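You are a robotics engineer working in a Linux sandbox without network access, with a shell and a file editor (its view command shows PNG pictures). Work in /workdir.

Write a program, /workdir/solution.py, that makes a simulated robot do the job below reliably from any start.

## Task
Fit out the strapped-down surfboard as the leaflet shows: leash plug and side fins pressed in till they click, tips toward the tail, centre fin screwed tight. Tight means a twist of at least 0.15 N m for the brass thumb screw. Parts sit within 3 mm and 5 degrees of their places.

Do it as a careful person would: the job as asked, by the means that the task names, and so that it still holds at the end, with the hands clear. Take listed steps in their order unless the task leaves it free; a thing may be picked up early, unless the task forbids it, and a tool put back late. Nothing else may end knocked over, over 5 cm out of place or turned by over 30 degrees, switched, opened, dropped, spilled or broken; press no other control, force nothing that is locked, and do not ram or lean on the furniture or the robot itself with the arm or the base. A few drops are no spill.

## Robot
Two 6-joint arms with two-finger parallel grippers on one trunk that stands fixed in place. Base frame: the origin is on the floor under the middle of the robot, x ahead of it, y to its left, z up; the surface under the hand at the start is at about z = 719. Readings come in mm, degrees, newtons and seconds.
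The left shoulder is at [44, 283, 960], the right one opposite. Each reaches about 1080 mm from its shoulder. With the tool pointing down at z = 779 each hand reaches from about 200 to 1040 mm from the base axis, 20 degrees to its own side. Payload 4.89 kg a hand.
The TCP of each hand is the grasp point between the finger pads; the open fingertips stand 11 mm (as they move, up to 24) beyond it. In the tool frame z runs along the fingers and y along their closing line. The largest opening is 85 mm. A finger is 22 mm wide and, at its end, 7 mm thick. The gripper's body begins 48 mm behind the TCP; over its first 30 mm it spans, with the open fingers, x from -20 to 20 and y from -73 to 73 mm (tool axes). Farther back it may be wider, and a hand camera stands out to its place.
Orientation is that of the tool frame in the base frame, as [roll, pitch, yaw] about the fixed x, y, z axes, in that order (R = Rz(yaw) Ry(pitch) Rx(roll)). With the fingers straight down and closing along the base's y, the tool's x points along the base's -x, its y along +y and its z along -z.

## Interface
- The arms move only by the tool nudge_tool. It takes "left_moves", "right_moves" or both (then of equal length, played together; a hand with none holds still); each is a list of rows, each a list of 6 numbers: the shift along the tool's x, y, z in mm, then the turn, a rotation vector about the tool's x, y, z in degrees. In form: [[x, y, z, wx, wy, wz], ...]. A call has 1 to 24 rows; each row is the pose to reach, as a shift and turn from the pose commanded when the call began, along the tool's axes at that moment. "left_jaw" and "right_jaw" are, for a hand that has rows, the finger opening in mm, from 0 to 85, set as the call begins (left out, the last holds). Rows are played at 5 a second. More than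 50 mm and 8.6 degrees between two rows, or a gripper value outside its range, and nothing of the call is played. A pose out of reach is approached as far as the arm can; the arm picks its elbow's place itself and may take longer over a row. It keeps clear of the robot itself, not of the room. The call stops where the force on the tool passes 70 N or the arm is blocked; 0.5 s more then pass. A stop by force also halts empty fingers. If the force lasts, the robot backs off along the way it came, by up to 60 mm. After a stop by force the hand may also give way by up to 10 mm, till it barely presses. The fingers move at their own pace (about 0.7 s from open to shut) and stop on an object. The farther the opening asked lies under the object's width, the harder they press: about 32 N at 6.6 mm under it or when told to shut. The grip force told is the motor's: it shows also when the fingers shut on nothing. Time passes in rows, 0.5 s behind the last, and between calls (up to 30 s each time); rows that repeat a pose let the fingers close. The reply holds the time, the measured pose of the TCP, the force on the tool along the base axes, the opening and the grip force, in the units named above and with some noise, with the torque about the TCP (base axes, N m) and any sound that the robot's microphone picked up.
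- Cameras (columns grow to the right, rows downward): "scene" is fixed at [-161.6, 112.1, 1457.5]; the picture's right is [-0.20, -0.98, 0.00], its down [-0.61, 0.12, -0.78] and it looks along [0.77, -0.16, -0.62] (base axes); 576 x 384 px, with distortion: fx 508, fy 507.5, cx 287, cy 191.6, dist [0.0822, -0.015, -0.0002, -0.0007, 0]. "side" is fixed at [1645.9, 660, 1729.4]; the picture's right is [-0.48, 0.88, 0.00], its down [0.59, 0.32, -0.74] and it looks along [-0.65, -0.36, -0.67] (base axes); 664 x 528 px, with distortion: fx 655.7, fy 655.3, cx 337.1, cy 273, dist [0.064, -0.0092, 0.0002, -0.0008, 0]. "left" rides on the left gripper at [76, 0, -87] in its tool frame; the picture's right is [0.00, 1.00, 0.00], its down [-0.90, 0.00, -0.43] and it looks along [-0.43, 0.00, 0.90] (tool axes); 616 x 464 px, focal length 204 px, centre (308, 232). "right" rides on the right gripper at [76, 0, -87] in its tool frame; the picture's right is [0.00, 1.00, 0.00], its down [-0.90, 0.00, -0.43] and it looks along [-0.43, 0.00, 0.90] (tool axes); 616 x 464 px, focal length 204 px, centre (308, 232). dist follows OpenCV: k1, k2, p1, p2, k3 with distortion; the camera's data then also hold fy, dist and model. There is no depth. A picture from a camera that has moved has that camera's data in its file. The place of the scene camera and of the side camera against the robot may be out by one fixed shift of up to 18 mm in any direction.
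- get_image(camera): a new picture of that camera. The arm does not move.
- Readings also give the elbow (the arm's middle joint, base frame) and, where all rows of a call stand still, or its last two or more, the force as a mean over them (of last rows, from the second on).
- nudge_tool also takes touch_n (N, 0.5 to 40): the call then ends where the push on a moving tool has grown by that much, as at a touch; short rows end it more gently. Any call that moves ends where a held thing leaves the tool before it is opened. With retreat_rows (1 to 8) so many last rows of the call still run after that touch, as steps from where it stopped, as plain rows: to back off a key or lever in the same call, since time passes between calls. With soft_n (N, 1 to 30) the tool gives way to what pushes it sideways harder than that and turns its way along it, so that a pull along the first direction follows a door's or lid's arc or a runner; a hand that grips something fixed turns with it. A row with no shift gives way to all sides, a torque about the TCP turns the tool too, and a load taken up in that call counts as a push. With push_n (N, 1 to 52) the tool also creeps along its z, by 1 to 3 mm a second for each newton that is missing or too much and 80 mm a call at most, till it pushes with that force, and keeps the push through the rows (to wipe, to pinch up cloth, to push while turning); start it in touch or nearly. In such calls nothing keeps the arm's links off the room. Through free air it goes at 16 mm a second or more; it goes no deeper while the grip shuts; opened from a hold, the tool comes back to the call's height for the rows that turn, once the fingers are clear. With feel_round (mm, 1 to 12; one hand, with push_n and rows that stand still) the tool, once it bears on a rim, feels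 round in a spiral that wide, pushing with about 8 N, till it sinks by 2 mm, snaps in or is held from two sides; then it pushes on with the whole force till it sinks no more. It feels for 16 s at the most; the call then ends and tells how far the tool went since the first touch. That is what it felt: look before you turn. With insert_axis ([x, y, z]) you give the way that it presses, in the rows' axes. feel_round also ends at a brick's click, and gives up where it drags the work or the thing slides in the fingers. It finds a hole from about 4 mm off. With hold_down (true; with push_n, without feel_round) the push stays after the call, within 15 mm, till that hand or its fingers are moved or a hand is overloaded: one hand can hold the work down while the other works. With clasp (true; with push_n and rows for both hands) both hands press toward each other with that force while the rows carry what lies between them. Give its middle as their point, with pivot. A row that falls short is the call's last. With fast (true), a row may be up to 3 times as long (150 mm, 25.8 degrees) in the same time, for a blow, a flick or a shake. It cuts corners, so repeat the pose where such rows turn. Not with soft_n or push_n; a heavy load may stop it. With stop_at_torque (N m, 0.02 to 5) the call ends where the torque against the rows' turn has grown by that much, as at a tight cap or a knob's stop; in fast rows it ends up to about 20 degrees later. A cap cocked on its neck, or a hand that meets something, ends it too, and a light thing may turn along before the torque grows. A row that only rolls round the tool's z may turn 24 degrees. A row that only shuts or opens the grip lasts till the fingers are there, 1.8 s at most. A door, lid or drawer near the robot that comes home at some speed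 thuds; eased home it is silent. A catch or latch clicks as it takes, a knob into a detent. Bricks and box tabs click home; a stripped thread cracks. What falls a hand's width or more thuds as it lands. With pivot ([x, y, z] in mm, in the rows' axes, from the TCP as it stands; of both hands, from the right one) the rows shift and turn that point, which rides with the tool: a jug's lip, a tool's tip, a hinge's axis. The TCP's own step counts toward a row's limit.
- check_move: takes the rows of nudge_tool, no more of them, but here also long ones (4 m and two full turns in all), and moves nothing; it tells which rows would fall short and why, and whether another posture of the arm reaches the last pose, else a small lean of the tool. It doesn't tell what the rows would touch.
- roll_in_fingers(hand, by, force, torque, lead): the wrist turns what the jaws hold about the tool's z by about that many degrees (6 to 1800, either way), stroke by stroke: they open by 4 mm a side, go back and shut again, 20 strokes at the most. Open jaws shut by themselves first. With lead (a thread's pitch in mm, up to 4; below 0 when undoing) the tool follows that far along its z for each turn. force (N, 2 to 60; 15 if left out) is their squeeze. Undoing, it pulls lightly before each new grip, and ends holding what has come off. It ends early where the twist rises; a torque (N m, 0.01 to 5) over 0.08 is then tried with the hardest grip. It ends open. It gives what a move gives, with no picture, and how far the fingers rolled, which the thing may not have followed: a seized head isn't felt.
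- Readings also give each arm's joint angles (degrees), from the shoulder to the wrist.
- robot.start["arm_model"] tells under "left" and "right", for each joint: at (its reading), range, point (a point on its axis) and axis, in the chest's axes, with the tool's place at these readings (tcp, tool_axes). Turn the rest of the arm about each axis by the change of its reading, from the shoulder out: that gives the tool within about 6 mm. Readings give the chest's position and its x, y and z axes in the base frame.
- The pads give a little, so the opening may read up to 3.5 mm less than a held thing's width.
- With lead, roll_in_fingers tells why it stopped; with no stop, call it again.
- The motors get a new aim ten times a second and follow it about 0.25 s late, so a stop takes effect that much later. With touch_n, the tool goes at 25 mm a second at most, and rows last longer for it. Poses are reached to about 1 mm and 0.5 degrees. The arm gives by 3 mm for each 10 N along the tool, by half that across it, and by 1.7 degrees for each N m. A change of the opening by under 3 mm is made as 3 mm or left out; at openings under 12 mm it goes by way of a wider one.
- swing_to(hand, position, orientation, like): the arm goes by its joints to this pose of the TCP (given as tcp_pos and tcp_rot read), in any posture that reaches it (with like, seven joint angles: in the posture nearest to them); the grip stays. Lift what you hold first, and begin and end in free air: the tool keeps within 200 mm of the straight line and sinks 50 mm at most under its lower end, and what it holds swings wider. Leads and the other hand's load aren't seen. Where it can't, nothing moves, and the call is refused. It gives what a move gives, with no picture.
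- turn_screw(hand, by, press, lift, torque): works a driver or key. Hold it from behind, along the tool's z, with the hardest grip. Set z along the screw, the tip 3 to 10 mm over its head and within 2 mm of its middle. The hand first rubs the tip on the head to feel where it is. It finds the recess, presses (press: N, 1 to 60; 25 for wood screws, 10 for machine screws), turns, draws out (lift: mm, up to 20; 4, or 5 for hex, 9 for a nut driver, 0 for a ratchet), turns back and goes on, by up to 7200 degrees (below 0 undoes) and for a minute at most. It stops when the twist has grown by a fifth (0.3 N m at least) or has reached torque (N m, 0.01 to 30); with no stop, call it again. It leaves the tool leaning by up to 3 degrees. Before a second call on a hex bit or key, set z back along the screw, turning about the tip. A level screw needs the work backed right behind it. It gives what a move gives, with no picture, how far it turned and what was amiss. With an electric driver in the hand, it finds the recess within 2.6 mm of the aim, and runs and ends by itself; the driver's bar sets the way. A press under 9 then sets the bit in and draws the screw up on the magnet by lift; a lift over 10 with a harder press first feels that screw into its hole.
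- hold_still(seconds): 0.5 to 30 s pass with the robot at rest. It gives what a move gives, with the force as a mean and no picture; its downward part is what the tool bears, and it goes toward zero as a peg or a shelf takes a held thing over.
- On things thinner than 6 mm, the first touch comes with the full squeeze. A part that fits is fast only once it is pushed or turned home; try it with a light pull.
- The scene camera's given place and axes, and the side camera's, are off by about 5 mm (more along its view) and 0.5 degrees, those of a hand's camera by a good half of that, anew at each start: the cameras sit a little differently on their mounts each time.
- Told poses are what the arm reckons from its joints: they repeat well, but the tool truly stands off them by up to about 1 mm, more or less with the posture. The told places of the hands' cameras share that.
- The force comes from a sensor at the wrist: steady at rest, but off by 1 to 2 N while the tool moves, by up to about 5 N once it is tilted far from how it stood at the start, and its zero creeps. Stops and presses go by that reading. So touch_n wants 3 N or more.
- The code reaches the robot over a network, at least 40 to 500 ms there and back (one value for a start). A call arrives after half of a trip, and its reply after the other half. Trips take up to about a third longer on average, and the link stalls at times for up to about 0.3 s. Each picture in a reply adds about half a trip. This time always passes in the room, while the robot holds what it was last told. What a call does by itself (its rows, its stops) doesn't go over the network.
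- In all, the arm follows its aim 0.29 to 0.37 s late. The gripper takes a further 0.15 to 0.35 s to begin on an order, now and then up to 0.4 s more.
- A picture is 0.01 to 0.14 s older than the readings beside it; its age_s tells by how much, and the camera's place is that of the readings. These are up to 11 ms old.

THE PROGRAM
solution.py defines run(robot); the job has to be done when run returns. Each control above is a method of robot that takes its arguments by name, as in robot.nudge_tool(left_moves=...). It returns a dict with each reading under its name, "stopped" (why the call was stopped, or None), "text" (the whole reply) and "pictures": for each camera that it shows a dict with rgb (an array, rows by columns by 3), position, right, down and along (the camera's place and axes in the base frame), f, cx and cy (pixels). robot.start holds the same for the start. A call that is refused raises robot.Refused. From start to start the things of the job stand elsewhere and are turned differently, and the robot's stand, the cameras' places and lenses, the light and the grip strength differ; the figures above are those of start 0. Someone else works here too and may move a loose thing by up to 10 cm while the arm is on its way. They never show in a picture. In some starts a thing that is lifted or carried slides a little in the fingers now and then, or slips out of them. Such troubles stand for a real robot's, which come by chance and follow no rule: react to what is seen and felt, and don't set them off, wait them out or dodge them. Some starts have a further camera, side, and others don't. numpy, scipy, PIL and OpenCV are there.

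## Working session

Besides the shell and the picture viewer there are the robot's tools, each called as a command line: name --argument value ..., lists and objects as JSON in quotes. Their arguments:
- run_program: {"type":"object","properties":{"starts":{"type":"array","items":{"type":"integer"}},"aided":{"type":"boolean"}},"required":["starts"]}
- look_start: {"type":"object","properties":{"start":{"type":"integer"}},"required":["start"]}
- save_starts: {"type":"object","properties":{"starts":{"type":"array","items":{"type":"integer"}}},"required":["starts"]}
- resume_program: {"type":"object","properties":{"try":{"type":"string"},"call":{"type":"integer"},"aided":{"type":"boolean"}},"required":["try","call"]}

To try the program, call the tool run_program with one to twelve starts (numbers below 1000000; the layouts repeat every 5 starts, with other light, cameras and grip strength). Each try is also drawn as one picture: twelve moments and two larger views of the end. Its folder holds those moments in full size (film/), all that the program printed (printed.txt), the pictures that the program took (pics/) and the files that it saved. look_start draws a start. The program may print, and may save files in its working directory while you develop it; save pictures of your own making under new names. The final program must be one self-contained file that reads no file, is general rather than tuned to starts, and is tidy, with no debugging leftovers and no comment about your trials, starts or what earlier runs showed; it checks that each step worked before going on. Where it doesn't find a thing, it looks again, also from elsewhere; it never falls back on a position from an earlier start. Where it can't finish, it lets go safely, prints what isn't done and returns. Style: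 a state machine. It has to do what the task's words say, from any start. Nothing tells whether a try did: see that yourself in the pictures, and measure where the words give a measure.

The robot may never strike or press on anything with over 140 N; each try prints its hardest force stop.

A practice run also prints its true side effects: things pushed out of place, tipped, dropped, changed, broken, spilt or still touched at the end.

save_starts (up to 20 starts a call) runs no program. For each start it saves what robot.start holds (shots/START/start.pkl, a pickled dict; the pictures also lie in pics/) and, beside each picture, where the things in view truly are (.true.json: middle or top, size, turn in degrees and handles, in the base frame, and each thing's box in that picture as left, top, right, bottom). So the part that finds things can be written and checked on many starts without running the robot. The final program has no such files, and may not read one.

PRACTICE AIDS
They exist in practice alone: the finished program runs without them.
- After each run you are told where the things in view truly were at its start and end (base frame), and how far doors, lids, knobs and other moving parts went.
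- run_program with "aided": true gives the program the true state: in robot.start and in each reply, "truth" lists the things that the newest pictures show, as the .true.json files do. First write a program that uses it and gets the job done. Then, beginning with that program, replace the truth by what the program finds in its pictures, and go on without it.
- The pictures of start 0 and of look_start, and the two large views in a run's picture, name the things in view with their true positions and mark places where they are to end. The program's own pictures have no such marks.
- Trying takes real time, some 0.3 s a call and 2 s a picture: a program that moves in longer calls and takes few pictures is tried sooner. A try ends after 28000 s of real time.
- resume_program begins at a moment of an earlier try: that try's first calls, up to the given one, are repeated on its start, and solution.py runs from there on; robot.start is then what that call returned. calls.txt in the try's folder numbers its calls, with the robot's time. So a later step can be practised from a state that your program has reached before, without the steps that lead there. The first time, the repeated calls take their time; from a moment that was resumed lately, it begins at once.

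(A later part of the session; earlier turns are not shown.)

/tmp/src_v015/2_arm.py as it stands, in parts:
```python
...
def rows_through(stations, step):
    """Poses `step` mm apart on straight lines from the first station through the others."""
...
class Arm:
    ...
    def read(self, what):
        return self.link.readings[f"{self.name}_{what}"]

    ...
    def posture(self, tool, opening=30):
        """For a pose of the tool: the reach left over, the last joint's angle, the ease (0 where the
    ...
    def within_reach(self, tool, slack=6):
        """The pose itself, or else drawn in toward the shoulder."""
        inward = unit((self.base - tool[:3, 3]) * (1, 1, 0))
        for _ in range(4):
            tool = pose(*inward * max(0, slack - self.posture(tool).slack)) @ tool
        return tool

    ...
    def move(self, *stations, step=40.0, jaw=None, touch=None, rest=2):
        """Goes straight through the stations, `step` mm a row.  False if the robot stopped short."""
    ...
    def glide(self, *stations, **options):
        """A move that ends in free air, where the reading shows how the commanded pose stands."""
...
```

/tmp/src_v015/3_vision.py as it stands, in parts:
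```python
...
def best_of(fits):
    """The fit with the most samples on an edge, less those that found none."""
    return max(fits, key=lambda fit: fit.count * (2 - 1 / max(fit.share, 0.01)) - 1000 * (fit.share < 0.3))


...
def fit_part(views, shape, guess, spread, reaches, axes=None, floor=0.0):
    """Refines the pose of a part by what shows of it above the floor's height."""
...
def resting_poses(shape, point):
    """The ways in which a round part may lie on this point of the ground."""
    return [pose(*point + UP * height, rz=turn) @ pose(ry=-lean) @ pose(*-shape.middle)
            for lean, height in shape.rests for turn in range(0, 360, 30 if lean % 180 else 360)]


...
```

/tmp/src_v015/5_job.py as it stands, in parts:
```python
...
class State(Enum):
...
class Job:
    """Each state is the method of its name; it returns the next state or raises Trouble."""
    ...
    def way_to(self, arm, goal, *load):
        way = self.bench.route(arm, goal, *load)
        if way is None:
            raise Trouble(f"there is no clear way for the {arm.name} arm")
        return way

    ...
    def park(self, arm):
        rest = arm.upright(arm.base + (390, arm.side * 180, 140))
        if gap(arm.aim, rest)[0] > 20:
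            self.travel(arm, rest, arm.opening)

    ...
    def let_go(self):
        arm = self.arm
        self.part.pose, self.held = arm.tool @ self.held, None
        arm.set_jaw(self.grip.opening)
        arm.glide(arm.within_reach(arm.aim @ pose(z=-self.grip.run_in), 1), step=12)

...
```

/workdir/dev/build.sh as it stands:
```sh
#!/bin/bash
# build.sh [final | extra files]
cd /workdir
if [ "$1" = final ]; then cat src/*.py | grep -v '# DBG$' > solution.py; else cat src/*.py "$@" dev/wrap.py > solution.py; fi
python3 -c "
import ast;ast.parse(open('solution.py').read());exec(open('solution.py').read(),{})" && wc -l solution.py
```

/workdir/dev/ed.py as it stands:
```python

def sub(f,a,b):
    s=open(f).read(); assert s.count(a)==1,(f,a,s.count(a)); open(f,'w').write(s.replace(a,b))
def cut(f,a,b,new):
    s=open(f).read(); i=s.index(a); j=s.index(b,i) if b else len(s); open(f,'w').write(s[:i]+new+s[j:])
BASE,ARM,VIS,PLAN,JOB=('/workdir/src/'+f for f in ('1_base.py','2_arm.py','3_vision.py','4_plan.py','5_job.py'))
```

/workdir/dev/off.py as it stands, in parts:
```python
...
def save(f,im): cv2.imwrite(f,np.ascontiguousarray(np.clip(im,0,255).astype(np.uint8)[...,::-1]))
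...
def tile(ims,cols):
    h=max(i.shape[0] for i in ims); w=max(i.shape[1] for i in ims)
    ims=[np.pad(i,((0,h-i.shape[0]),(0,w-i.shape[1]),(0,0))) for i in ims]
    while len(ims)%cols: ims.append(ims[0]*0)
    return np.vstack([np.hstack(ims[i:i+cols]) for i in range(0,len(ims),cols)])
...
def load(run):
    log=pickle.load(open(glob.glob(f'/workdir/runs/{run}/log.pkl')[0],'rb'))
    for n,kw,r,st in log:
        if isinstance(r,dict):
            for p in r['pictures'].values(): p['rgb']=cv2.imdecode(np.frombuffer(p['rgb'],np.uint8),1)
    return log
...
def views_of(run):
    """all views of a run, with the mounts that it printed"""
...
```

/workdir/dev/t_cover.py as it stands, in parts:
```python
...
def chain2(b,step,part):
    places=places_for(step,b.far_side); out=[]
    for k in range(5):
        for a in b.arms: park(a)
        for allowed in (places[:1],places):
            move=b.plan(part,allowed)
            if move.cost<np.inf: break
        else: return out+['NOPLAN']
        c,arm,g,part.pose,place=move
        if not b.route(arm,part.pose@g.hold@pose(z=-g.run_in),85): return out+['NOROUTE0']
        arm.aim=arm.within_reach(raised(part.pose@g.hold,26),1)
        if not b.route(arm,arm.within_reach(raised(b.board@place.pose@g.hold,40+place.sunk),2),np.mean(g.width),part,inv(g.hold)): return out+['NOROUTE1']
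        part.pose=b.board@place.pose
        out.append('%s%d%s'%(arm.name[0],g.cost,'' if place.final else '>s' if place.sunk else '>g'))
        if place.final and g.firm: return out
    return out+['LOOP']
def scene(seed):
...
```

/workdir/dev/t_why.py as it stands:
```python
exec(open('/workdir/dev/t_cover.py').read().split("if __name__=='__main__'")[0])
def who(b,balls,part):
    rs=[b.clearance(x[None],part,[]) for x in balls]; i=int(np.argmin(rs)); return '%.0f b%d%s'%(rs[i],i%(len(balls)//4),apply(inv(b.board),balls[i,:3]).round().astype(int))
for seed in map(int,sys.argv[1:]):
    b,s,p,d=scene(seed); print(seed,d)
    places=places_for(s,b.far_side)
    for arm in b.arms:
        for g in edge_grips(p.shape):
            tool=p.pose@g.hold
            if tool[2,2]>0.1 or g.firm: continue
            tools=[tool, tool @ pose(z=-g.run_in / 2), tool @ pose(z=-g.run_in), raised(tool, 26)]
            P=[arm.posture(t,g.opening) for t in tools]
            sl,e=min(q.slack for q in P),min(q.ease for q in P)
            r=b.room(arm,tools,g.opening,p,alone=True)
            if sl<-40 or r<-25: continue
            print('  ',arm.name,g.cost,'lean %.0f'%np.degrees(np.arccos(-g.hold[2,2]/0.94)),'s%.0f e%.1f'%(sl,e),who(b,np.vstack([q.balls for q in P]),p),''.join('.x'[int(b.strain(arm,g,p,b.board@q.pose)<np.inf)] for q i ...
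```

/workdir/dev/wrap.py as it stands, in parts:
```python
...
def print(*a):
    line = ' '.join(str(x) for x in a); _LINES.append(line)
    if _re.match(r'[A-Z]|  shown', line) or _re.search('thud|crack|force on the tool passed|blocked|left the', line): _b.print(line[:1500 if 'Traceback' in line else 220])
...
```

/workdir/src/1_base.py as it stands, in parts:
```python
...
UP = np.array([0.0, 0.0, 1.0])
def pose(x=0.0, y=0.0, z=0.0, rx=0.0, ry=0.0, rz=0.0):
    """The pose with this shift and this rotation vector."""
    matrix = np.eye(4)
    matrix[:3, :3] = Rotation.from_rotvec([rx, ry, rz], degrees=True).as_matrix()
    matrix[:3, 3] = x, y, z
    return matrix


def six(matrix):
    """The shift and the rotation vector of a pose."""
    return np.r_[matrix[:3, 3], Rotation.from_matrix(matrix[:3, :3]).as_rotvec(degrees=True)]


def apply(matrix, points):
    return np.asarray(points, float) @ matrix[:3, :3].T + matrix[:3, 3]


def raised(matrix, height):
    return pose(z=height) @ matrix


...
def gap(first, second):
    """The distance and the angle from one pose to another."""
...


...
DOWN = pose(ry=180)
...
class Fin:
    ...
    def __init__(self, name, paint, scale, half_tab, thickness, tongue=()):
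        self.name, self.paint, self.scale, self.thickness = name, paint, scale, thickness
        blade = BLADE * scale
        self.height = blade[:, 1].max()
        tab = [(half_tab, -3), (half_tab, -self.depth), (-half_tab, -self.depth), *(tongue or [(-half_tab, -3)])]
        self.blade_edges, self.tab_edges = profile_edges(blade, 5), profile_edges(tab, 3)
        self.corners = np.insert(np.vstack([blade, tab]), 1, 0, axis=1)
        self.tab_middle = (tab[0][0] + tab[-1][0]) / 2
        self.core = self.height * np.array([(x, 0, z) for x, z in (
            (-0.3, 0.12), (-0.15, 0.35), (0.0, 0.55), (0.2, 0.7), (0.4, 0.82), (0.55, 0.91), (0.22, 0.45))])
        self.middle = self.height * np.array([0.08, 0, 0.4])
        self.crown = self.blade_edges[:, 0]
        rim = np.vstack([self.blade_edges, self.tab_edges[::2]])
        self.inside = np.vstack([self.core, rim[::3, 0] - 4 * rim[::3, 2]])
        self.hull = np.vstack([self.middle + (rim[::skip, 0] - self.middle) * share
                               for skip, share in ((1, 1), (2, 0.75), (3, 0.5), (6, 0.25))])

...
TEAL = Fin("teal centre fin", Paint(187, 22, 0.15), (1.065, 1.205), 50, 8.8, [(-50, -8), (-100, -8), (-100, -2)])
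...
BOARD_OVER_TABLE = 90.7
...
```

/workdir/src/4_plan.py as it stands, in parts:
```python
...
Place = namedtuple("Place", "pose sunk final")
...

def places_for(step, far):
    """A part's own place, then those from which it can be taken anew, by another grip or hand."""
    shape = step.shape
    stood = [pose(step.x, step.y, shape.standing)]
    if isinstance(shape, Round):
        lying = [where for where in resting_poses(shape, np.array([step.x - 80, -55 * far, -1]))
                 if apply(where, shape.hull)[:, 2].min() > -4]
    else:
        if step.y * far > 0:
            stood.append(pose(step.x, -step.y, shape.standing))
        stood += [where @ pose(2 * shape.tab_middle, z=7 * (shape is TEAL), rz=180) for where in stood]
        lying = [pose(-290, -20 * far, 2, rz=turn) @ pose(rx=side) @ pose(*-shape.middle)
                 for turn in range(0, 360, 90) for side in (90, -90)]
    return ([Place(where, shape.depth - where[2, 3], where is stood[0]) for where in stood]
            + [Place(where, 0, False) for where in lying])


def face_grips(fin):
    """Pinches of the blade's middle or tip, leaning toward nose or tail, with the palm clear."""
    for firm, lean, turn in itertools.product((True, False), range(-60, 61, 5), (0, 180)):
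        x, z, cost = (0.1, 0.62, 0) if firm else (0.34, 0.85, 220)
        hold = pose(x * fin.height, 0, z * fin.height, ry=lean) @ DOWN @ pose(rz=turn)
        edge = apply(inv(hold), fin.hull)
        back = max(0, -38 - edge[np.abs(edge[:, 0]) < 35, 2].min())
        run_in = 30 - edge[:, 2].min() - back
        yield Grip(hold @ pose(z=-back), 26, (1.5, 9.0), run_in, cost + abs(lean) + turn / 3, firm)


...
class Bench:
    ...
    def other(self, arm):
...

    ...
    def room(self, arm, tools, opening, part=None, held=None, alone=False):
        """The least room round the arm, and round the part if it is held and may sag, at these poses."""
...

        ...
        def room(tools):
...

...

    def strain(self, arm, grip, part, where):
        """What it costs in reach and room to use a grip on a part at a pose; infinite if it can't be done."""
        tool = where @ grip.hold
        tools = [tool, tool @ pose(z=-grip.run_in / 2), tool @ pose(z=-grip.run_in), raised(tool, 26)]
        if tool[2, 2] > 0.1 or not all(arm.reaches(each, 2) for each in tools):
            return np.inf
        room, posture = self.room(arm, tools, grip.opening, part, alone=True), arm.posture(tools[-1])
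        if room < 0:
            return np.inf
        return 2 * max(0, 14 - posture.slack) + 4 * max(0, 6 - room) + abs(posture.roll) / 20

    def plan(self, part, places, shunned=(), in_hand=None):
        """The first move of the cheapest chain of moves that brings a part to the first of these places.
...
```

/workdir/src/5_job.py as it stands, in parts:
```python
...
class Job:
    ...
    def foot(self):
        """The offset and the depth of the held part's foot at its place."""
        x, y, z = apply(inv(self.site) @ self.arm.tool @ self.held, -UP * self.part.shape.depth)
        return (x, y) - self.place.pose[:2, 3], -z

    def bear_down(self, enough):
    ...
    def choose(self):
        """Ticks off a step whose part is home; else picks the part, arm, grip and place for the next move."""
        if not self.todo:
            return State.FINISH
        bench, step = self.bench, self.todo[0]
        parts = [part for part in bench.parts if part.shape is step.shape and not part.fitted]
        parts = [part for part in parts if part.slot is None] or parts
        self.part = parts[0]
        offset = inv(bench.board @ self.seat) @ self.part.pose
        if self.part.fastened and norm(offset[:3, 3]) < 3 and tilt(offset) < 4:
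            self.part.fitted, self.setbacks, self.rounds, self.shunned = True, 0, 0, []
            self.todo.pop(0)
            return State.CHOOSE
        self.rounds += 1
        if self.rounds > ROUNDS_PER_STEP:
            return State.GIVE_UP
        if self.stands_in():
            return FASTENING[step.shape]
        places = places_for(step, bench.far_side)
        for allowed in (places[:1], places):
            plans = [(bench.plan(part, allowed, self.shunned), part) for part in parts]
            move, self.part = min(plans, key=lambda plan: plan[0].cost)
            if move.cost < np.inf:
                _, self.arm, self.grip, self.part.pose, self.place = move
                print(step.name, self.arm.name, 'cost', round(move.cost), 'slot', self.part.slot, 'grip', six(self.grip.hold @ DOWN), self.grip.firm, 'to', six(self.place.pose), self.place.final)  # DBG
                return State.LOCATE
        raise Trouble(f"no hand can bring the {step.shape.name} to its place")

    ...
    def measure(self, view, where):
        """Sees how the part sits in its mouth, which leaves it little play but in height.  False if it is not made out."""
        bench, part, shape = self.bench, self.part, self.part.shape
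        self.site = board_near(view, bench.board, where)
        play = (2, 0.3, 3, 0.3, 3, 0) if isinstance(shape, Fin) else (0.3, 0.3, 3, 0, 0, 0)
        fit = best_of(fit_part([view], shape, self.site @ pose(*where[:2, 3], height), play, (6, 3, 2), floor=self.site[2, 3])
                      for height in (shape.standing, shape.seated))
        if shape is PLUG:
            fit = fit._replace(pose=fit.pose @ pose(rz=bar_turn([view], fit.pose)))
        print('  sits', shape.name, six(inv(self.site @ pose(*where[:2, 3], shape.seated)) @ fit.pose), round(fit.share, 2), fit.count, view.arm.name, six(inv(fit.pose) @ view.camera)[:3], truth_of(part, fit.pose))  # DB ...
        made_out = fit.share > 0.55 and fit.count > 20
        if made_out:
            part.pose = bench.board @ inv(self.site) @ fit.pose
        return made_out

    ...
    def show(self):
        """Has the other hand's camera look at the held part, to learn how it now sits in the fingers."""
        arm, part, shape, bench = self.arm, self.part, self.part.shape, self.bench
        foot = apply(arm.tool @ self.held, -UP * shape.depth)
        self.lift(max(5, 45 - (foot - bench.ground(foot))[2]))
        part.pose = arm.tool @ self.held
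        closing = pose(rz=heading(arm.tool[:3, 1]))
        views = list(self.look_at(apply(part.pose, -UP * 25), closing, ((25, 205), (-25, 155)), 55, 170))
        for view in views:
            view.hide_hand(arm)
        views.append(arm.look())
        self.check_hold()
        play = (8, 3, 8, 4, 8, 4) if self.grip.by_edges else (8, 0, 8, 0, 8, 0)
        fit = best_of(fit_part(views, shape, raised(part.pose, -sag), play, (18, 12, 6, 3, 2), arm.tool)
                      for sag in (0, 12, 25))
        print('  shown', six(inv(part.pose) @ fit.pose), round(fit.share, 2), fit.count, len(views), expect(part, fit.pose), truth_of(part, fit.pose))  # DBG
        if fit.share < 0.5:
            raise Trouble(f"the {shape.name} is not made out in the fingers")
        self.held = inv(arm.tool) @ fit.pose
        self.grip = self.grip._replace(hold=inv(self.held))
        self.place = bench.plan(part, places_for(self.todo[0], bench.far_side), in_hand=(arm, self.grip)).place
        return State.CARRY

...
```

```bash
cd /workdir && cat > /tmp/d2.py <<'E'
exec(open('/workdir/dev/t_cover.py').read().split("if __name__=='__main__'")[0])
s=pickle.load(open(f'/workdir/shots/0/start.pkl','rb')); print(s['arm_model']['left']['range'])
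b,s,p,d=scene(27); places=places_for(s,b.far_side)
for arm in b.arms:
    for g in face_grips(TEAL):
        if g.cost%15 and g.firm or (g.cost-220)%15 and not g.firm: continue
        row=[]
        for q in places[:2]:
            tool=b.board@q.pose@g.hold
            tools=[tool, tool @ pose(z=-g.run_in / 2), tool @ pose(z=-g.run_in), raised(tool, 26)]
            P=[arm.posture(t,g.opening) for t in tools]
            row.append((round(min(x.slack for x in P)),round(P[0].roll),round(b.room(arm,tools,g.opening,p,alone=True))))
        if min(row[0][0],row[1][0])>-60: print(arm.name,g.firm,six(g.hold@DOWN).round(),row)
E
python3 /tmp/d2.py
```

```text
[[-170.0, 170.0], [-95.0, 112.0], [0.0, 0.0], [2.0, 164.0], [-66.0, 273.0], [-170.0, 170.0], [-175.0, 175.0]]
left True [ 13.   0.  84.   0. -45.   0.] [(57, 89, 64), (-54, -114, 71)]
left True [  13.    0.   84.   69.   -0. -166.] [(57, -91, 64), (-54, 66, 71)]
left True [ 13.   0.  84.   0. -30.   0.] [(39, 85, 63), (-33, -107, 70)]
left True [  13.    0.   84.   47.   -0. -174.] [(39, -95, 63), (-33, 73, 70)]
left True [ 13.   0.  84.   0. -15.   0.] [(14, 82, 63), (-16, -102, 70)]
left True [  13.    0.   84.   23.   -0. -178.] [(14, -98, 63), (-16, 78, 70)]
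left True [13.  0. 87.  0. -0.  0.] [(-19, 78, 68), (2, -97, 75)]
left True [  13.    0.   87.   -0.   -0. -180.] [(-19, -102, 68), (2, 83, 75)]
left True [ 19.   0. 104.   0.  15.   0.] [(-55, 73, 83), (20, -93, 90)]
left True [  19.    0.  104.  -23.    0. -178.] [(-55, -107, 83), (20, 87, 90)]
left False [ 46.   0. 115.   0. -45.   0.] [(45, 86, 95), (-46, -112, 102)]
left False [  46.    0.  115.   69.   -0. -166.] [(45, -94, 95), (-46, 68, 102)]
left False [ 46.   0. 115.   0. -30.   0.] [(25, 83, 94), (-23, -105, 101)]
left False [  46.    0.  115.   47.   -0. -174.] [(25, -97, 94), (-23, 75, 101)]
left False [ 46.   0. 115.   0. -15.   0.] [(0, 80, 94), (-6, -99, 101)]
left False [  46.    0.  115.   23.   -0. -178.] [(0, -100, 94), (-6, 81, 101)]
left False [ 46.   0. 115.   0.  -0.   0.] [(-31, 76, 95), (9, -95, 102)]
left False [  46.    0.  115.   -0.   -0. -180.] [(-31, -104, 95), (9, 85, 102)]
right True [ 13.   0.  84.   0. -15.   0.] [(-39, 121, 63), (14, -61, 70)]
right True [  13.    0.   84.   23.   -0. -178.] [(-39, -59, 63), (14, 119, 70)]
right True [13.  0. 87.  0. -0.  0.] [(4, 117, 68), (-43, -59, 75)]
right True [  13.    0.   87.   -0.   -0. -180.] [(4, -63, 68), (-43, 121, 75)]
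right False [ 46.   0. 115.   0. -15.   0.] [(-19, 119, 94), (-13, -60, 101)]
right False [  46.    0.  115.   23.   -0. -178.] [(-19, -61, 94), (-13, 120, 101)]
```

```bash
cd /workdir && cat > /tmp/e.py <<'E'
exec(open('/workdir/dev/ed.py').read())
cut(PLAN,'def places_for','def face_grips','')
sub(PLAN,'''    def strain(self, arm''','''    def places(self, step, part):
        """A part's own place, then those from which it can be taken anew, by another grip or hand."""
        shape, far = step.shape, self.far_side
        sunk = shape.depth - shape.standing
        places = [Place(pose(step.x, step.y, shape.standing), sunk, True)]
        if isinstance(shape, Round):
            lying = [where for where in resting_poses(shape, np.array([step.x - 80, -55 * far, -1]))
                     if apply(where, shape.hull)[:, 2].min() > -4]
        else:
            if step.y * far > 0:
                places.append(Place(pose(step.x, -step.y, shape.standing), sunk, False))
            places.append(Place(inv(self.board) @ part.first_pose, sunk, False))
            if shape is not TEAL:
                places += [Place(place.pose @ pose(rz=180), sunk, False) for place in places]
            lying = [pose(x, y * far, z, rz=turn) @ pose(rx=side) @ pose(*-shape.middle)
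                     for x, y, z in ((-290, -20, 2), (140, -60, 3 - BOARD_OVER_TABLE))
                     for turn in range(0, 360, 90) for side in (90, -90)]
        return places + [Place(where, 0, False) for where in lying]

    def strain(self, arm''')
sub(BASE,'''        self.tab_middle = (tab[0][0] + tab[-1][0]) / 2
''','')
sub(JOB,'''        places = places_for(step, bench.far_side)
        for allowed in (places[:1], places):
            plans = [(bench.plan(part, allowed, self.shunned), part) for part in parts]
''','''        for allowed in (1, 2, None):
            plans = [(bench.plan(part, bench.places(step, part)[:allowed], self.shunned), part) for part in parts]
''')
sub(JOB,'places_for(self.todo[0], bench.far_side)','bench.places(self.todo[0], part)')
sub(JOB,'''        x, y, z = apply(inv(self.site) @ self.arm.tool @ self.held, -UP * self.part.shape.depth)
        return (x, y) - self.place.pose[:2, 3], -z
''','''        offset = apply(inv(self.site) @ self.arm.tool @ self.held - self.place.pose, -UP * self.part.shape.depth)
        return offset[:2], self.place.sunk - offset[2]
''')
sub('dev/t_cover.py','places=places_for(step,b.far_side); out','places=b.places(step,part); out')
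sub('dev/t_cover.py','(places[:1],places)','(places[:1],places[:2],places)')
sub('dev/t_cover.py',"else '>s' if place.sunk else '>g'))","else '>%s%d'%('gs'[int(place.sunk>0)],place.pose[0,3])))")
sub('dev/t_why.py','places_for(s,b.far_side)','b.places(s,p)')
E
python3 /tmp/e.py; OMP_NUM_THREADS=1 OPENBLAS_NUM_THREADS=1 timeout 570 python3 dev/t_cover.py 40 v
```

```text
(0, (0, 'near rear fin', -56, -89, 149, 90), ['NOROUTE1'], 13)
(1, (1, 'near front fin', 114, -88, 0, 90), ['l340', 'l0'], 5)
(2, (2, 'near rear fin', -46, -142, 82, -90), ['r300', 'l0'], 4)
(3, (3, 'near rear fin', 1, -112, -78, 90), ['r330>s355', 'r0'], 7)
(4, (4, 'far rear fin', 131, 24, 3, -90), ['l300>s-150', 'l0'], 5)
(5, (0, 'far rear fin', 133, 70, 1, 90), ['r320>s355', 'l0'], 10)
(6, (1, 'near front fin', -128, -119, -61, 90), ['l285', 'l0'], 4)
(7, (2, 'near rear fin', 164, -104, -12, 90), ['l300>s-149', 'l0'], 11)
(8, (3, 'far rear fin', 3, 103, 9, 90), ['r350>s355', 'r30'], 8)
(9, (4, 'near front fin', 130, -128, -24, 90), ['r320>s355', 'l0'], 10)
(10, (0, 'far rear fin', -77, 111, 2, 90), ['l340>g103', 'l320>s-149', 'l0'], 18)
(11, (1, 'centre fin', -91, 11, -47, -90), ['l300', 'l0'], 3)
(12, (2, 'far rear fin', 181, 33, -14, -90), ['r320>g132', 'r300>s-149', 'r45'], 8)
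(13, (3, 'near rear fin', 149, -93, 5, 90), ['r350>s355', 'r0'], 5)
(14, (4, 'centre fin', 176, -21, -13, 90), ['r300>g86', 'l330>s355', 'l0'], 14)
(15, (0, 'near rear fin', 136, -87, -6, 90), ['r350>s355', 'l0'], 5)
(16, (1, 'near front fin', -222, -134, 59, 90), ['l340', 'l0'], 4)
(17, (2, 'far rear fin', 152, 25, 22, -90), ['r320>g132', 'r300>s-149', 'r45'], 9)
(18, (3, 'near rear fin', 101, -87, 23, -90), ['NOPLAN'], 4)
(19, (4, 'near front fin', 90, -95, 154, 90), ['NOPLAN'], 4)
(20, (0, 'near rear fin', -115, -125, -1, -90), ['l340>g132', 'l300', 'l0'], 10)
(21, (1, 'far front fin', -88, 100, -109, 90), ['l300>g-245', 'l340>s-300', 'l25'], 9)
(22, (2, 'far rear fin', -80, 87, -19, -90), ['NOPLAN'], 4)
(23, (3, 'centre fin', 88, -35, 127, 90), ['r300>g86', 'r330>s355', 'r0'], 10)
(24, (4, 'far front fin', 171, 20, -165, -90), ['l340', 'l10'], 5)
(25, (0, 'near front fin', -300, -169, 11, -90), ['l300>g131', 'l320', 'l0'], 10)
(26, (1, 'near rear fin', 147, -70, 5, -90), ['l300', 'l0'], 4)
(27, (2, 'centre fin', -110, -7, -35, 90), ['r330>s355', 'r0'], 8)
(28, (3, 'far rear fin', 160, 50, 11, 90), ['r300>s-150', 'r240', 'r30'], 11)
(29, (4, 'near rear fin', 194, -89, -9, 90), ['NOPLAN'], 4)
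(30, (0, 'centre fin', -40, -8, -14, 90), ['l360', 'l0'], 3)
(31, (1, 'near front fin', -266, -148, -166, 90), ['l300>g95', 'l330', 'l0'], 18)
(32, (2, 'near rear fin', 188, -115, -7, 90), ['l300>s-149', 'l0'], 12)
(33, (3, 'near rear fin', 115, -56, -13, 90), ['r350>s355', 'r0'], 5)
(34, (4, 'centre fin', 160, -9, -2, -90), ['l300', 'l0'], 5)
(35, (0, 'centre fin', 69, 14, -122, -90), ['l300', 'l0'], 7)
(36, (1, 'far front fin', -58, 107, 48, 90), ['l340>s-300', 'l25'], 5)
(37, (2, 'centre fin', 194, -17, -18, 90), ['r320>g86', 'r330>s355', 'r0'], 13)
(38, (3, 'far front fin', -234, 124, -56, -90), ['NOPLAN'], 3)
(39, (4, 'near rear fin', -97, -110, 95, -90), ['l300', 'l0'], 4)
Counter({2: 23, 3: 11, 'NOPLAN': 5, 'NOROUTE1': 1})
```

```bash
cd /workdir && cat > /tmp/e.py <<'E'
exec(open('/workdir/dev/ed.py').read())
sub(JOB,'''        fit = best_of(fit_part([view], shape, self.site @ pose(*where[:2, 3], height), play, (6, 3, 2), floor=self.site[2, 3])
                      for height in (shape.standing, shape.seated))
''','''        home = self.site @ where
        fit = best_of(fit_part([view], shape, raised(home, rise), play, (6, 3, 2), floor=home[2, 3] - shape.seated)
                      for rise in (shape.standing - shape.seated, 0))
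''')
sub(JOB,"six(inv(self.site @ pose(*where[:2, 3], shape.seated)) @ fit.pose)","six(inv(home) @ fit.pose)")
E
python3 /tmp/e.py
cat > dev/inject.py <<'E'


# ---- development: lets parts fall on the way, to practise the recovery
_bring, _calibrate = Job.bring, Job.study_rack
def _study(self):
    r = _calibrate(self)
    self.rng = np.random.default_rng(int(abs(sum(self.link.robot.start['left_tcp_pos'])) * 10) + SALT)
    self.todo = [s for s in self.todo if s.name in KEEP]
    self.dropped = set()
    return r
def bring(self, tool):
    name = self.todo[0].name
    if name in DROP and name not in self.dropped:
        self.dropped.add(name)
        arm = self.arm
        self.park(self.bench.other(arm))
        rows = rows_through([arm.aim] + self.way_to(arm, arm.within_reach(tool, 2), arm.opening, self.part, self.held), 30)
        length = np.cumsum([0] + [gap(a, b)[0] for a, b in zip(rows, rows[1:])])
        k = max(1, int(np.searchsorted(length, self.rng.uniform(*WHERE) * length[-1])))
        arm.glide(*rows[:k], step=31)
        print('INJECT', name, apply(inv(self.bench.board), arm.aim[:3, 3]).round())
        arm.move(*rows[k:k + 4], step=31, jaw=85)
    _bring(self, tool)
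def give_up(self):
    print('SKIP', self.todo[0].name)
    if self.held is not None: self.let_go()
    self.part.fitted, self.part.suspects, self.setbacks, self.rounds, self.shunned = True, [], 0, 0, []
    self.todo.pop(0)
    return State.CHOOSE
Job.bring, Job.study_rack, Job.give_up = bring, _study, give_up
SETBACKS_PER_STEP = 4
E
cat > dev/i_fins.py <<'E'
SALT = 0
WHERE = (0.15, 0.9)
KEEP = DROP = ("centre fin", "far front fin", "near front fin", "far rear fin", "near rear fin")
E
dev/build.sh dev/i_fins.py dev/inject.py
```

```text
1790 solution.py
```

run_program --starts '[0,2]' --aided true

```text
start 0: the program ran to its end; ended at 1349 s after 500 calls; force stops 0; side effects: none; picture: runs/016_start0/film.png
truly, at the start (base frame, mm): teal centre fin middle [439.0, -121.0, 798.0], turned -129.0 degrees; orange side fin middle [386.0, -103.0, 787.0], turned -129.0 degrees; orange side fin middle [510.0, -203.0, 787.0], turned -129.0 degrees; yellow side fin middle [346.0, -68.0, 776.0], turned -129.0 degrees; yellow side fin middle [470.0, -168.0, 776.0], turned -129.0 degrees; brass thumb screw middle [415.0, 11.0, 741.0], turned -129.0 degrees; red leash plug middle [465.0, -30.0, 746.0], turned -133.0 degrees; leaflet middle [791.0, -195.0, 852.0], turned -130.0 degrees
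truly, at the end (base frame, mm): teal centre fin middle [787.0, 200.0, 869.0], turned -129.0 degrees; orange side fin middle [997.0, 246.0, 859.0], turned -129.0 degrees; orange side fin middle [786.0, 415.0, 859.0], turned -129.0 degrees; yellow side fin middle [885.0, 147.0, 848.0], turned -129.0 degrees; yellow side fin middle [603.0, -29.0, 722.0], turned -116.0 degrees; brass thumb screw middle [414.0, 12.0, 741.0], turned -132.0 degrees; red leash plug middle [420.0, -34.0, 746.0], turned 172.0 degrees
INJECT centre fin [  7.  -0. 132.]
CARRY: the teal centre fin is not in the fingers
Found teal centre fin 0.8 170 [-13.  -4.  71.] E[727.8 134.  887.6] y-129.0 t1.6 f811.5 T[730 134 884] y-130 t0 f809
INJECT far front fin [141. -28. 130.]
      #125 nudge_tool ['heard: thud']
CARRY: the orange side fin is not in the fingers
Found orange side fin 0.96 122 [172. -25. -29.] E[581.4 -15.  784.5] y-133.2 t1.1 f720.7 T[583 -14 783] y-133 t0 f719
INJECT near front fin [165. -49.  46.]
CARRY: the orange side fin is not in the fingers
Found orange side fin 0.74 203 [ 238. -107.  -72.] E[477.1 -16.2 739.5] y-51.4 t73.2 f721.0 T[477 -15 739] y-52 t74 f718
INJECT far rear fin [-49.  58. 126.]
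CARRY: the yellow side fin is not in the fingers
Found yellow side fin 0.86 107 [-84.  67.  51.] E[813.3 127.9 862.2] y-131.6 t0.7 f809.5 T[814 128 862] y-130 t0 f809
INJECT near rear fin [205. -45.  27.]
CARRY: the yellow side fin is not in the fingers
Found yellow side fin 0.82 201 [182.   8. -87.] E[602.6 -43.3 722.6] y-128.9 t93.0 f720.3 T[603 -42 722] y-129 t91 f717
GRASP: the yellow side fin is not in the fingers
Found yellow side fin 0.82 202 [171.   9. -87.] E[610.5 -35.4 722.8] y-130.3 t92.5 f720.5 T[611 -34 722] y-130 t91 f717
      #439 nudge_tool ['stopped in row 4 (left hand): the held thing left the tool; the commanded pose is now the measured one']
GRASP: the part slipped out of the left hand
Found yellow side fin 0.82 201 [173.   5. -87.] E[605.8 -34.4 722.8] y-127.8 t92.7 f720.4 T[606 -33 722] y-128 t91 f717
      #470 nudge_tool ['stopped in row 3 (left hand): the held thing left the tool; the commanded pose is now the measured one']
GRASP: the part slipped out of the left hand
Found yellow side fin 0.81 200 [171.   3. -87.] E[605.7 -32.  722.6] y-119.2 t93.3 f720.1 T[606 -31 722] y-119 t91 f717
      #496 nudge_tool ['stopped in row 4 (left hand): the held thing left the tool; the commanded pose is now the measured one']
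GRASP: the part slipped out of the left hand
SKIP near rear fin
All parts are fitted.
snaps 3 tight 0

start 2: the program ran to its end; ended at 1989 s after 702 calls; force stops 0; side effects: none; picture: runs/016_start2/film.png
truly, at the start (base frame, mm): teal centre fin middle [708.0, -456.0, 804.0], turned -99.0 degrees; orange side fin middle [653.0, -467.0, 793.0], turned -99.0 degrees; orange side fin middle [810.0, -492.0, 793.0], turned -99.0 degrees; yellow side fin middle [601.0, -457.0, 782.0], turned -99.0 degrees; yellow side fin middle [758.0, -481.0, 782.0], turned -99.0 degrees; brass thumb screw middle [621.0, -354.0, 746.0], turned -99.0 degrees; red leash plug middle [678.0, -368.0, 752.0], turned -101.0 degrees
truly, at the end (base frame, mm): teal centre fin middle [895.0, -234.0, 728.0], turned -157.0 degrees; orange side fin middle [835.0, -43.0, 818.0], turned -127.0 degrees; orange side fin middle [733.0, 35.0, 818.0], turned -133.0 degrees; yellow side fin middle [828.0, -315.0, 737.0], turned -128.0 degrees; yellow side fin middle [648.0, -272.0, 728.0], turned -119.0 degrees; brass thumb screw middle [621.0, -354.0, 746.0], turned -99.0 degrees; red leash plug middle [677.0, -374.0, 752.0], turned -100.0 degrees
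udge_tool ['stopped in row 1 (left hand): the held thing left the tool; the commanded pose is now the measured one']
GRASP: the part slipped out of the left hand
Found orange side fin 0.65 184 [-123. -134.    2.] E[712.1  17.2 817.4] y-117.2 t89.8 f817.0 T[712  19 818] y-117 t91 f813
      #381 nudge_tool ['stopped in row 1 (right hand): the held thing left the tool; the commanded pose is now the measured one']
GRASP: the part slipped out of the right hand
Found orange side fin 0.74 220 [-142. -126.    1.] E[722.5  35.2 816.6] y-124.3 t90.7 f815.7 T[723  36 818] y-124 t91 f813
GRASP: the orange side fin is not in the fingers
RECOVER: the right arm fell short by 10 mm
SKIP near front fin
INJECT far rear fin [210. -78.  67.]
CARRY: the yellow side fin is not in the fingers
Found yellow side fin 0.72 177 [223. -11. -75.] E[ 782.6 -345.6  741.4] y-147.3 t75.3 f726.9 T[ 784 -344  742] y-147 t76 f724
      #494 nudge_tool ['stopped in row 1 (right hand): the held thing left the tool; the commanded pose is now the measured one']
GRASP: the part slipped out of the right hand
Found yellow side fin 0.67 157 [213.   2. -76.] E[ 797.4 -337.8  739.8] y-136.9 t78.8 f727.9 T[ 798 -336  740] y-137 t79 f724
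GRASP: the yellow side fin is not in the fingers
Found yellow side fin 0.75 184 [200.  16. -78.] E[ 813.7 -327.   738.1] y-134.9 t78.2 f727.2 T[ 814 -325  738] y-134 t79 f724
GRASP: the yellow side fin is not in the fingers
RECOVER: the right arm fell short by 8 mm
SKIP far rear fin
INJECT near rear fin [ -13. -110.  113.]
      #555 nudge_tool ['heard: thud']
CARRY: the yellow side fin is not in the fingers
Found yellow side fin 0.0 0 [363. -15. -35.] E[ 757.7 -482.6  782.1] y-98.9 t0.0 f729.5 T[ 828 -315  737] y-128 t80 f724
Found yellow side fin 0.77 189 [ 171. -166.  -89.] E[ 637.3 -269.3  727.1] y-101.1 t90.9 f726.5 T[ 637 -268  728] y-102 t91 f723
GRASP: the yellow side fin is not in the fingers
RECOVER: the left arm fell short by 9 mm
Found yellow side fin 0.71 174 [ 159. -167.  -88.] E[ 637.6 -256.9  727.5] y-111.0 t92.8 f725.9 T[ 639 -255  728] y-112 t91 f723
GRASP: the yellow side fin is not in the fingers
Found yellow side fin 0.63 156 [ 179. -158.  -87.] E[ 643.5 -278.5  728.1] y-110.3 t91.1 f726.9 T[ 644 -277  728] y-111 t91 f723
      #697 nudge_tool ['stopped in row 3 (left hand): the held thing left the tool; the commanded pose is now the measured one']
GRASP: the part slipped out of the left hand
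SKIP near rear fin
All parts are fitted.
snaps 0 tight 0
```

```bash
cd /workdir && grep -h "cost\|shut\|^[A-Z]" runs/016_start0/dbg.txt | cut -c1-200 | tail -26; echo; grep -h "cost\|shut\|^[A-Z]" runs/016_start2/dbg.txt | cut -c1-170 | grep -v "^Found" | head -70
```

```text
far rear fin left cost 210 slot -106 grip [ 9.09  0.   56.39  0.   -0.    0.  ] True to [-150.   110.     1.2    0.     0.    -0. ] True
  shut 5.2 29.5 [-0.14 -0.1   0.27] [-0.38 -0.38 -0.34 -0.1  -0.    0.06]
INJECT far rear fin [-49.  58. 126.]
CARRY: the yellow side fin is not in the fingers
Found yellow side fin 0.86 107 [-84.  67.  51.] E[813.3 127.9 862.2] y-131.6 t0.7 f809.5 T[814 128 862] y-130 t0 f809
far rear fin left cost 222 slot None grip [ 9.09  0.   56.39  0.   -0.    0.  ] True to [-150.   110.     1.2    0.     0.    -0. ] True
  shut 5.2 29.4 [0.   0.04 0.67] [-0.2  -0.06  0.4  -0.12  0.    0.01]
near rear fin left cost 211 slot 53 grip [ 9.09  0.   56.39  0.   -0.    0.  ] True to [-150.  -110.     1.2    0.     0.    -0. ] True
  shut 5.2 29.9 [-1.73  1.57  0.42] [ 0.27 -0.21  0.09  0.3  -0.1  -0.11]
INJECT near rear fin [205. -45.  27.]
CARRY: the yellow side fin is not in the fingers
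Found yellow side fin 0.82 201 [182.   8. -87.] E[602.6 -43.3 722.6] y-128.9 t93.0 f720.3 T[603 -42 722] y-129 t91 f717
near rear fin left cost 503 slot None grip [ 13.35 -20.37  47.61  65.32 -39.04  65.32] False to [-150.  -110.     1.2    0.     0.    -0. ] True
  shut 0.0 21.8 [ 0.46 -0.76 12.95] [ 1.2   0.46 -7.77  0.16 -0.35 -0.04]
GRASP: the yellow side fin is not in the fingers
Found yellow side fin 0.82 202 [171.   9. -87.] E[610.5 -35.4 722.8] y-130.3 t92.5 f720.5 T[611 -34 722] y-130 t91 f717
near rear fin left cost 535 slot None grip [ 13.35 -20.37  47.61  41.41  69.28 -88.8 ] False to [-150.  -110.     1.2    0.     0.    -0. ] True
GRASP: the part slipped out of the left hand
Found yellow side fin 0.82 201 [173.   5. -87.] E[605.8 -34.4 722.8] y-127.8 t92.7 f720.4 T[606 -33 722] y-128 t91 f717
near rear fin left cost 580 slot None grip [ 13.35 -20.37  47.61  65.32 -39.04  65.32] False to [-150.  -110.     1.2    0.     0.    -0. ] True
GRASP: the part slipped out of the left hand
Found yellow side fin 0.81 200 [171.   3. -87.] E[605.7 -32.  722.6] y-119.2 t93.3 f720.1 T[606 -31 722] y-119 t91 f717
near rear fin left cost 621 slot None grip [ 13.35 -20.37  47.61  65.32 -39.04  65.32] False to [-150.  -110.     1.2    0.     0.    -0. ] True
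GRASP: the part slipped out of the left hand
SKIP near rear fin
All parts are fitted.

centre fin right cost 210 slot 0 grip [13.5  0.  87.3  0.  -0.   0. ] True to [-113.1    0.     1.2    0.     0.    -0. ] True
  shut 6.5 36.5 [0.14 0.79 0.45] [ 0.05  0.16 -0.16 -0.1  -0.1   0.12]
INJECT centre fin [140.  -0. 130.]
CARRY: the teal centre fin is not in the fingers
centre fin right cost 506 slot None grip [ 17.84 -17.64  71.04  65.32 -39.04  65.32] False to [-113.1    0.     1.2    0.     0.    -0. ] True
GRASP: the part slipped out of the right hand
centre fin right cost 532 slot None grip [ 17.84 -17.64  71.04  41.41  69.28 -88.8 ] False to [-113.1    0.     1.2    0.     0.    -0. ] True
GRASP: the part slipped out of the right hand
centre fin right cost 565 slot None grip [ 21.68 -16.72  81.61  45.19 -15.69  78.27] False to [-113.1    0.     1.2    0.     0.    -0. ] True
  shut 61.9 36.3 [ 0.24 -0.19  3.2 ] [ 1.22  0.27 -1.17 -0.08  0.13 -0.2 ]
GRASP: the part slipped out of the right hand
centre fin right cost 563 slot None grip [ 17.84 -17.64  71.04  65.32 -39.04  65.32] False to [-113.1    0.     1.2    0.     0.    -0. ] True
GRASP: the part slipped out of the right hand
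SKIP centre fin
far front fin right cost 572 slot -53 grip [11.99  0.   73.94  0.   10.    0.  ] True to [-300.  -135.     1.2    0.     0.    -0. ] False
  shut 4.8 34.4 [0.06 0.09 0.68] [ 0.03  0.13  0.32  0.13 -0.   -0.16]
INJECT far front fin [-47. -60. 120.]
CARRY: the orange side fin is not in the fingers
far front fin left cost 1068 slot None grip [ 16.76  18.41  58.6  -65.32 -39.04 -65.32] False to [-300.  -135.     1.2    0.     0.   180. ] False
GRASP: the part slipped out of the left hand
far front fin right cost 1108 slot None grip [ 19.43  18.31  65.94 -24.52  54.34  91.5 ] False to [-300.  -135.     1.2    0.     0.   180. ] False
GRASP: the part slipped out of the right hand
far front fin left cost 1127 slot None grip [ 20.73  17.25  69.49 -45.19 -15.69 -78.27] False to [-300.  -135.     1.2    0.     0.   180. ] False
GRASP: the part slipped out of the left hand
far front fin right cost 1159 slot None grip [ 19.43  18.31  65.94 -24.52  54.34  91.5 ] False to [-300.  -135.     1.2    0.     0.   180. ] False
GRASP: the part slipped out of the right hand
SKIP far front fin
near front fin right cost 221 slot 106 grip [11.99  0.   73.94  0.   10.    0.  ] True to [-300.  -135.     1.2    0.     0.    -0. ] True
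  shut 4.8 33.6 [ 0.16 -0.37  0.19] [-0.12 -0.43 -0.04  0.23  0.2  -0.19]
INJECT near front fin [-74. -60. 136.]
CARRY: the orange side fin is not in the fingers
near front fin left cost 717 slot None grip [ 16.76  18.41  58.6  -65.32 -39.04 -65.32] False to [-300.  -135.     1.2    0.     0.   180. ] False
GRASP: the part slipped out of the left hand
near front fin right cost 758 slot None grip [ 19.43  18.31  65.94 -24.52  54.34  91.5 ] False to [-300.  -135.     1.2    0.     0.   180. ] False
GRASP: the part slipped out of the right hand
near front fin right cost 770 slot None grip [ 19.43  18.31  65.94 -52.11 -23.51 -74.42] False to [-300.  -135.     1.2    0.     0.   180. ] False
  shut 0.0 27.4 [ 0.21  1.1  12.99] [ 6.99 -1.77 -7.28  0.72  0.71  0.39]
GRASP: the orange side fin is not in the fingers
RECOVER: the right arm fell short by 10 mm
SKIP near front fin
far rear fin right cost 253 slot -106 grip [23.51  0.   70.8   0.   45.    0.  ] True to [-150.   110.     1.2    0.     0.    -0. ] True
  shut 4.4 33.6 [-0.42  0.28  0.69] [ 0.14  0.15 -0.18  0.34  0.    0.06]
INJECT far rear fin [210. -78.  67.]
CARRY: the yellow side fin is not in the fingers
far rear fin right cost 534 slot None grip [ 16.24 -19.91  55.55  52.11 -23.51  74.42] False to [-150.   110.     1.2    0.     0.    -0. ] True
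GRASP: the part slipped out of the right hand
far rear fin right cost 568 slot None grip [ 16.24 -19.91  55.55  24.52  54.34 -91.5 ] False to [-150.   110.     1.2    0.     0.    -0. ] True
  shut 0.0 27.3 [-0.14  0.18 12.78] [-2.54 -1.52 -5.67  0.37  0.04 -0.07]
GRASP: the yellow side fin is not in the fingers
far rear fin right cost 587 slot None grip [ 16.24 -19.91  55.55  52.11 -23.51  74.42] False to [-150.   110.     1.2    0.     0.    -0. ] True
  shut 14.1 33.1 [-3.4  -0.81 13.53] [ 3.16  1.41 -7.98 -0.98  0.3  -0.65]
GRASP: the yellow side fin is not in the fingers
RECOVER: the right arm fell short by 8 mm
SKIP far rear fin
near rear fin right cost 210 slot 53 grip [ 9.09  0.   56.39  0.   -0.    0.  ] True to [-150.  -110.     1.2    0.     0.    -0. ] True
  shut 5.1 34.2 [-0.48  0.27  0.66] [-0.46 -0.53 -0.39  0.2  -0.3  -0.21]
INJECT near rear fin [ -13. -110.  113.]
CARRY: the yellow side fin is not in the fingers
near rear fin left cost 716 slot None grip [ 13.35  20.37  47.61 -65.32 -39.04 -65.32] False to [-150.  -110.     1.2    0.     0.   180. ] False
  shut 0.0 26.9 [-1.92  0.73 10.35] [ 3.21  0.55 -7.81 -0.27  0.26 -0.17]
GRASP: the yellow side fin is not in the fingers
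RECOVER: the left arm fell short by 9 mm
near rear fin left cost 744 slot None grip [ 13.35  20.37  47.61 -41.41  69.28  88.8 ] False to [-150.  -110.     1.2    0.     0.   180. ] False
  shut 0.0 26.6 [-0.78  0.81  8.94] [-3.74 -1.59 -6.43  0.01 -0.19 -0.18]
GRASP: the yellow side fin is not in the fingers
near rear fin left cost 784 slot None grip [ 17.62  18.59  59.33 -45.19 -15.69 -78.27] False to [-150.  -110.     1.2    0.     0.   180. ] False
  shut 44.5 36.3 [-0.41  0.9   3.85] [ 0.96 -0.06 -1.48  0.3   0.21 -0.09]
GRASP: the part slipped out of the left hand
SKIP near rear fin
All parts are fitted.
```

```bash
cd /workdir && python3 - <<'E'
import json
for t in json.load(open('/workdir/shots/0/pics/000_scene.true.json'))['things']: print(t)
E
cat > /tmp/v.py <<'E'
exec(open('/workdir/dev/off.py').read())
V,boards,log=views_of('016_start2')
L=[v for v in V.values() if v.state=='locate']
print([v.n for v in L])
save('/tmp/a.png',tile([cv2.resize(v.rgb[130:400,150:470],None,fx=2.5,fy=2.5,interpolation=cv2.INTER_CUBIC) for v in (L[1],L[3],L[6],L[8])],2))
E
python3 /tmp/v.py
```

```text
{'name': 'teal centre fin', 'centre': [439.0, -121.0, 798.0], 'size': [183.0, 9.0, 150.0], 'yaw': -129.0, 'tilt': 0, 'foot_top_z': [723.0, 873.0], 'box': [300, 242, 403, 296]}
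{'name': 'orange side fin', 'centre': [386.0, -103.0, 787.0], 'size': [133.0, 7.0, 127.0], 'yaw': -129.0, 'tilt': 0, 'foot_top_z': [723.0, 850.0], 'box': [310, 271, 387, 316]}
{'name': 'orange side fin', 'centre': [510.0, -203.0, 787.0], 'size': [133.0, 7.0, 127.0], 'yaw': -129.0, 'tilt': 0, 'foot_top_z': [723.0, 850.0], 'box': [344, 214, 416, 257]}
{'name': 'yellow side fin', 'centre': [346.0, -68.0, 776.0], 'size': [106.0, 7.0, 106.0], 'yaw': -129.0, 'tilt': 0, 'foot_top_z': [723.0, 829.0], 'box': [302, 300, 365, 337]}
{'name': 'yellow side fin', 'centre': [470.0, -168.0, 776.0], 'size': [106.0, 7.0, 106.0], 'yaw': -129.0, 'tilt': 0, 'foot_top_z': [723.0, 829.0], 'box': [348, 238, 397, 273]}
{'name': 'brass thumb screw', 'centre': [415.0, 11.0, 741.0], 'size': [24.0, 24.0, 31.0], 'yaw': -129.0, 'tilt': 0, 'foot_top_z': [725.0, 756.0], 'box': [270, 292, 284, 306]}
{'name': 'red leash plug', 'centre': [465.0, -30.0, 746.0], 'size': [24.0, 24.0, 18.0], 'yaw': -133.0, 'tilt': 0, 'foot_top_z': [737.0, 755.0], 'box': [288, 269, 301, 284]}
{'name': 'leaflet', 'centre': [791.0, -195.0, 852.0], 'size': [420.0, 193.0, 265.0], 'yaw': -130.0, 'tilt': 0, 'foot_top_z': [719.0, 985.0], 'box': [241, 44, 448, 217]}
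[42, 74, 101, 126, 153, 159, 218, 248, 277, 307, 313, 346, 379, 412, 420, 492, 518, 543, 550, 628, 661, 694]
```

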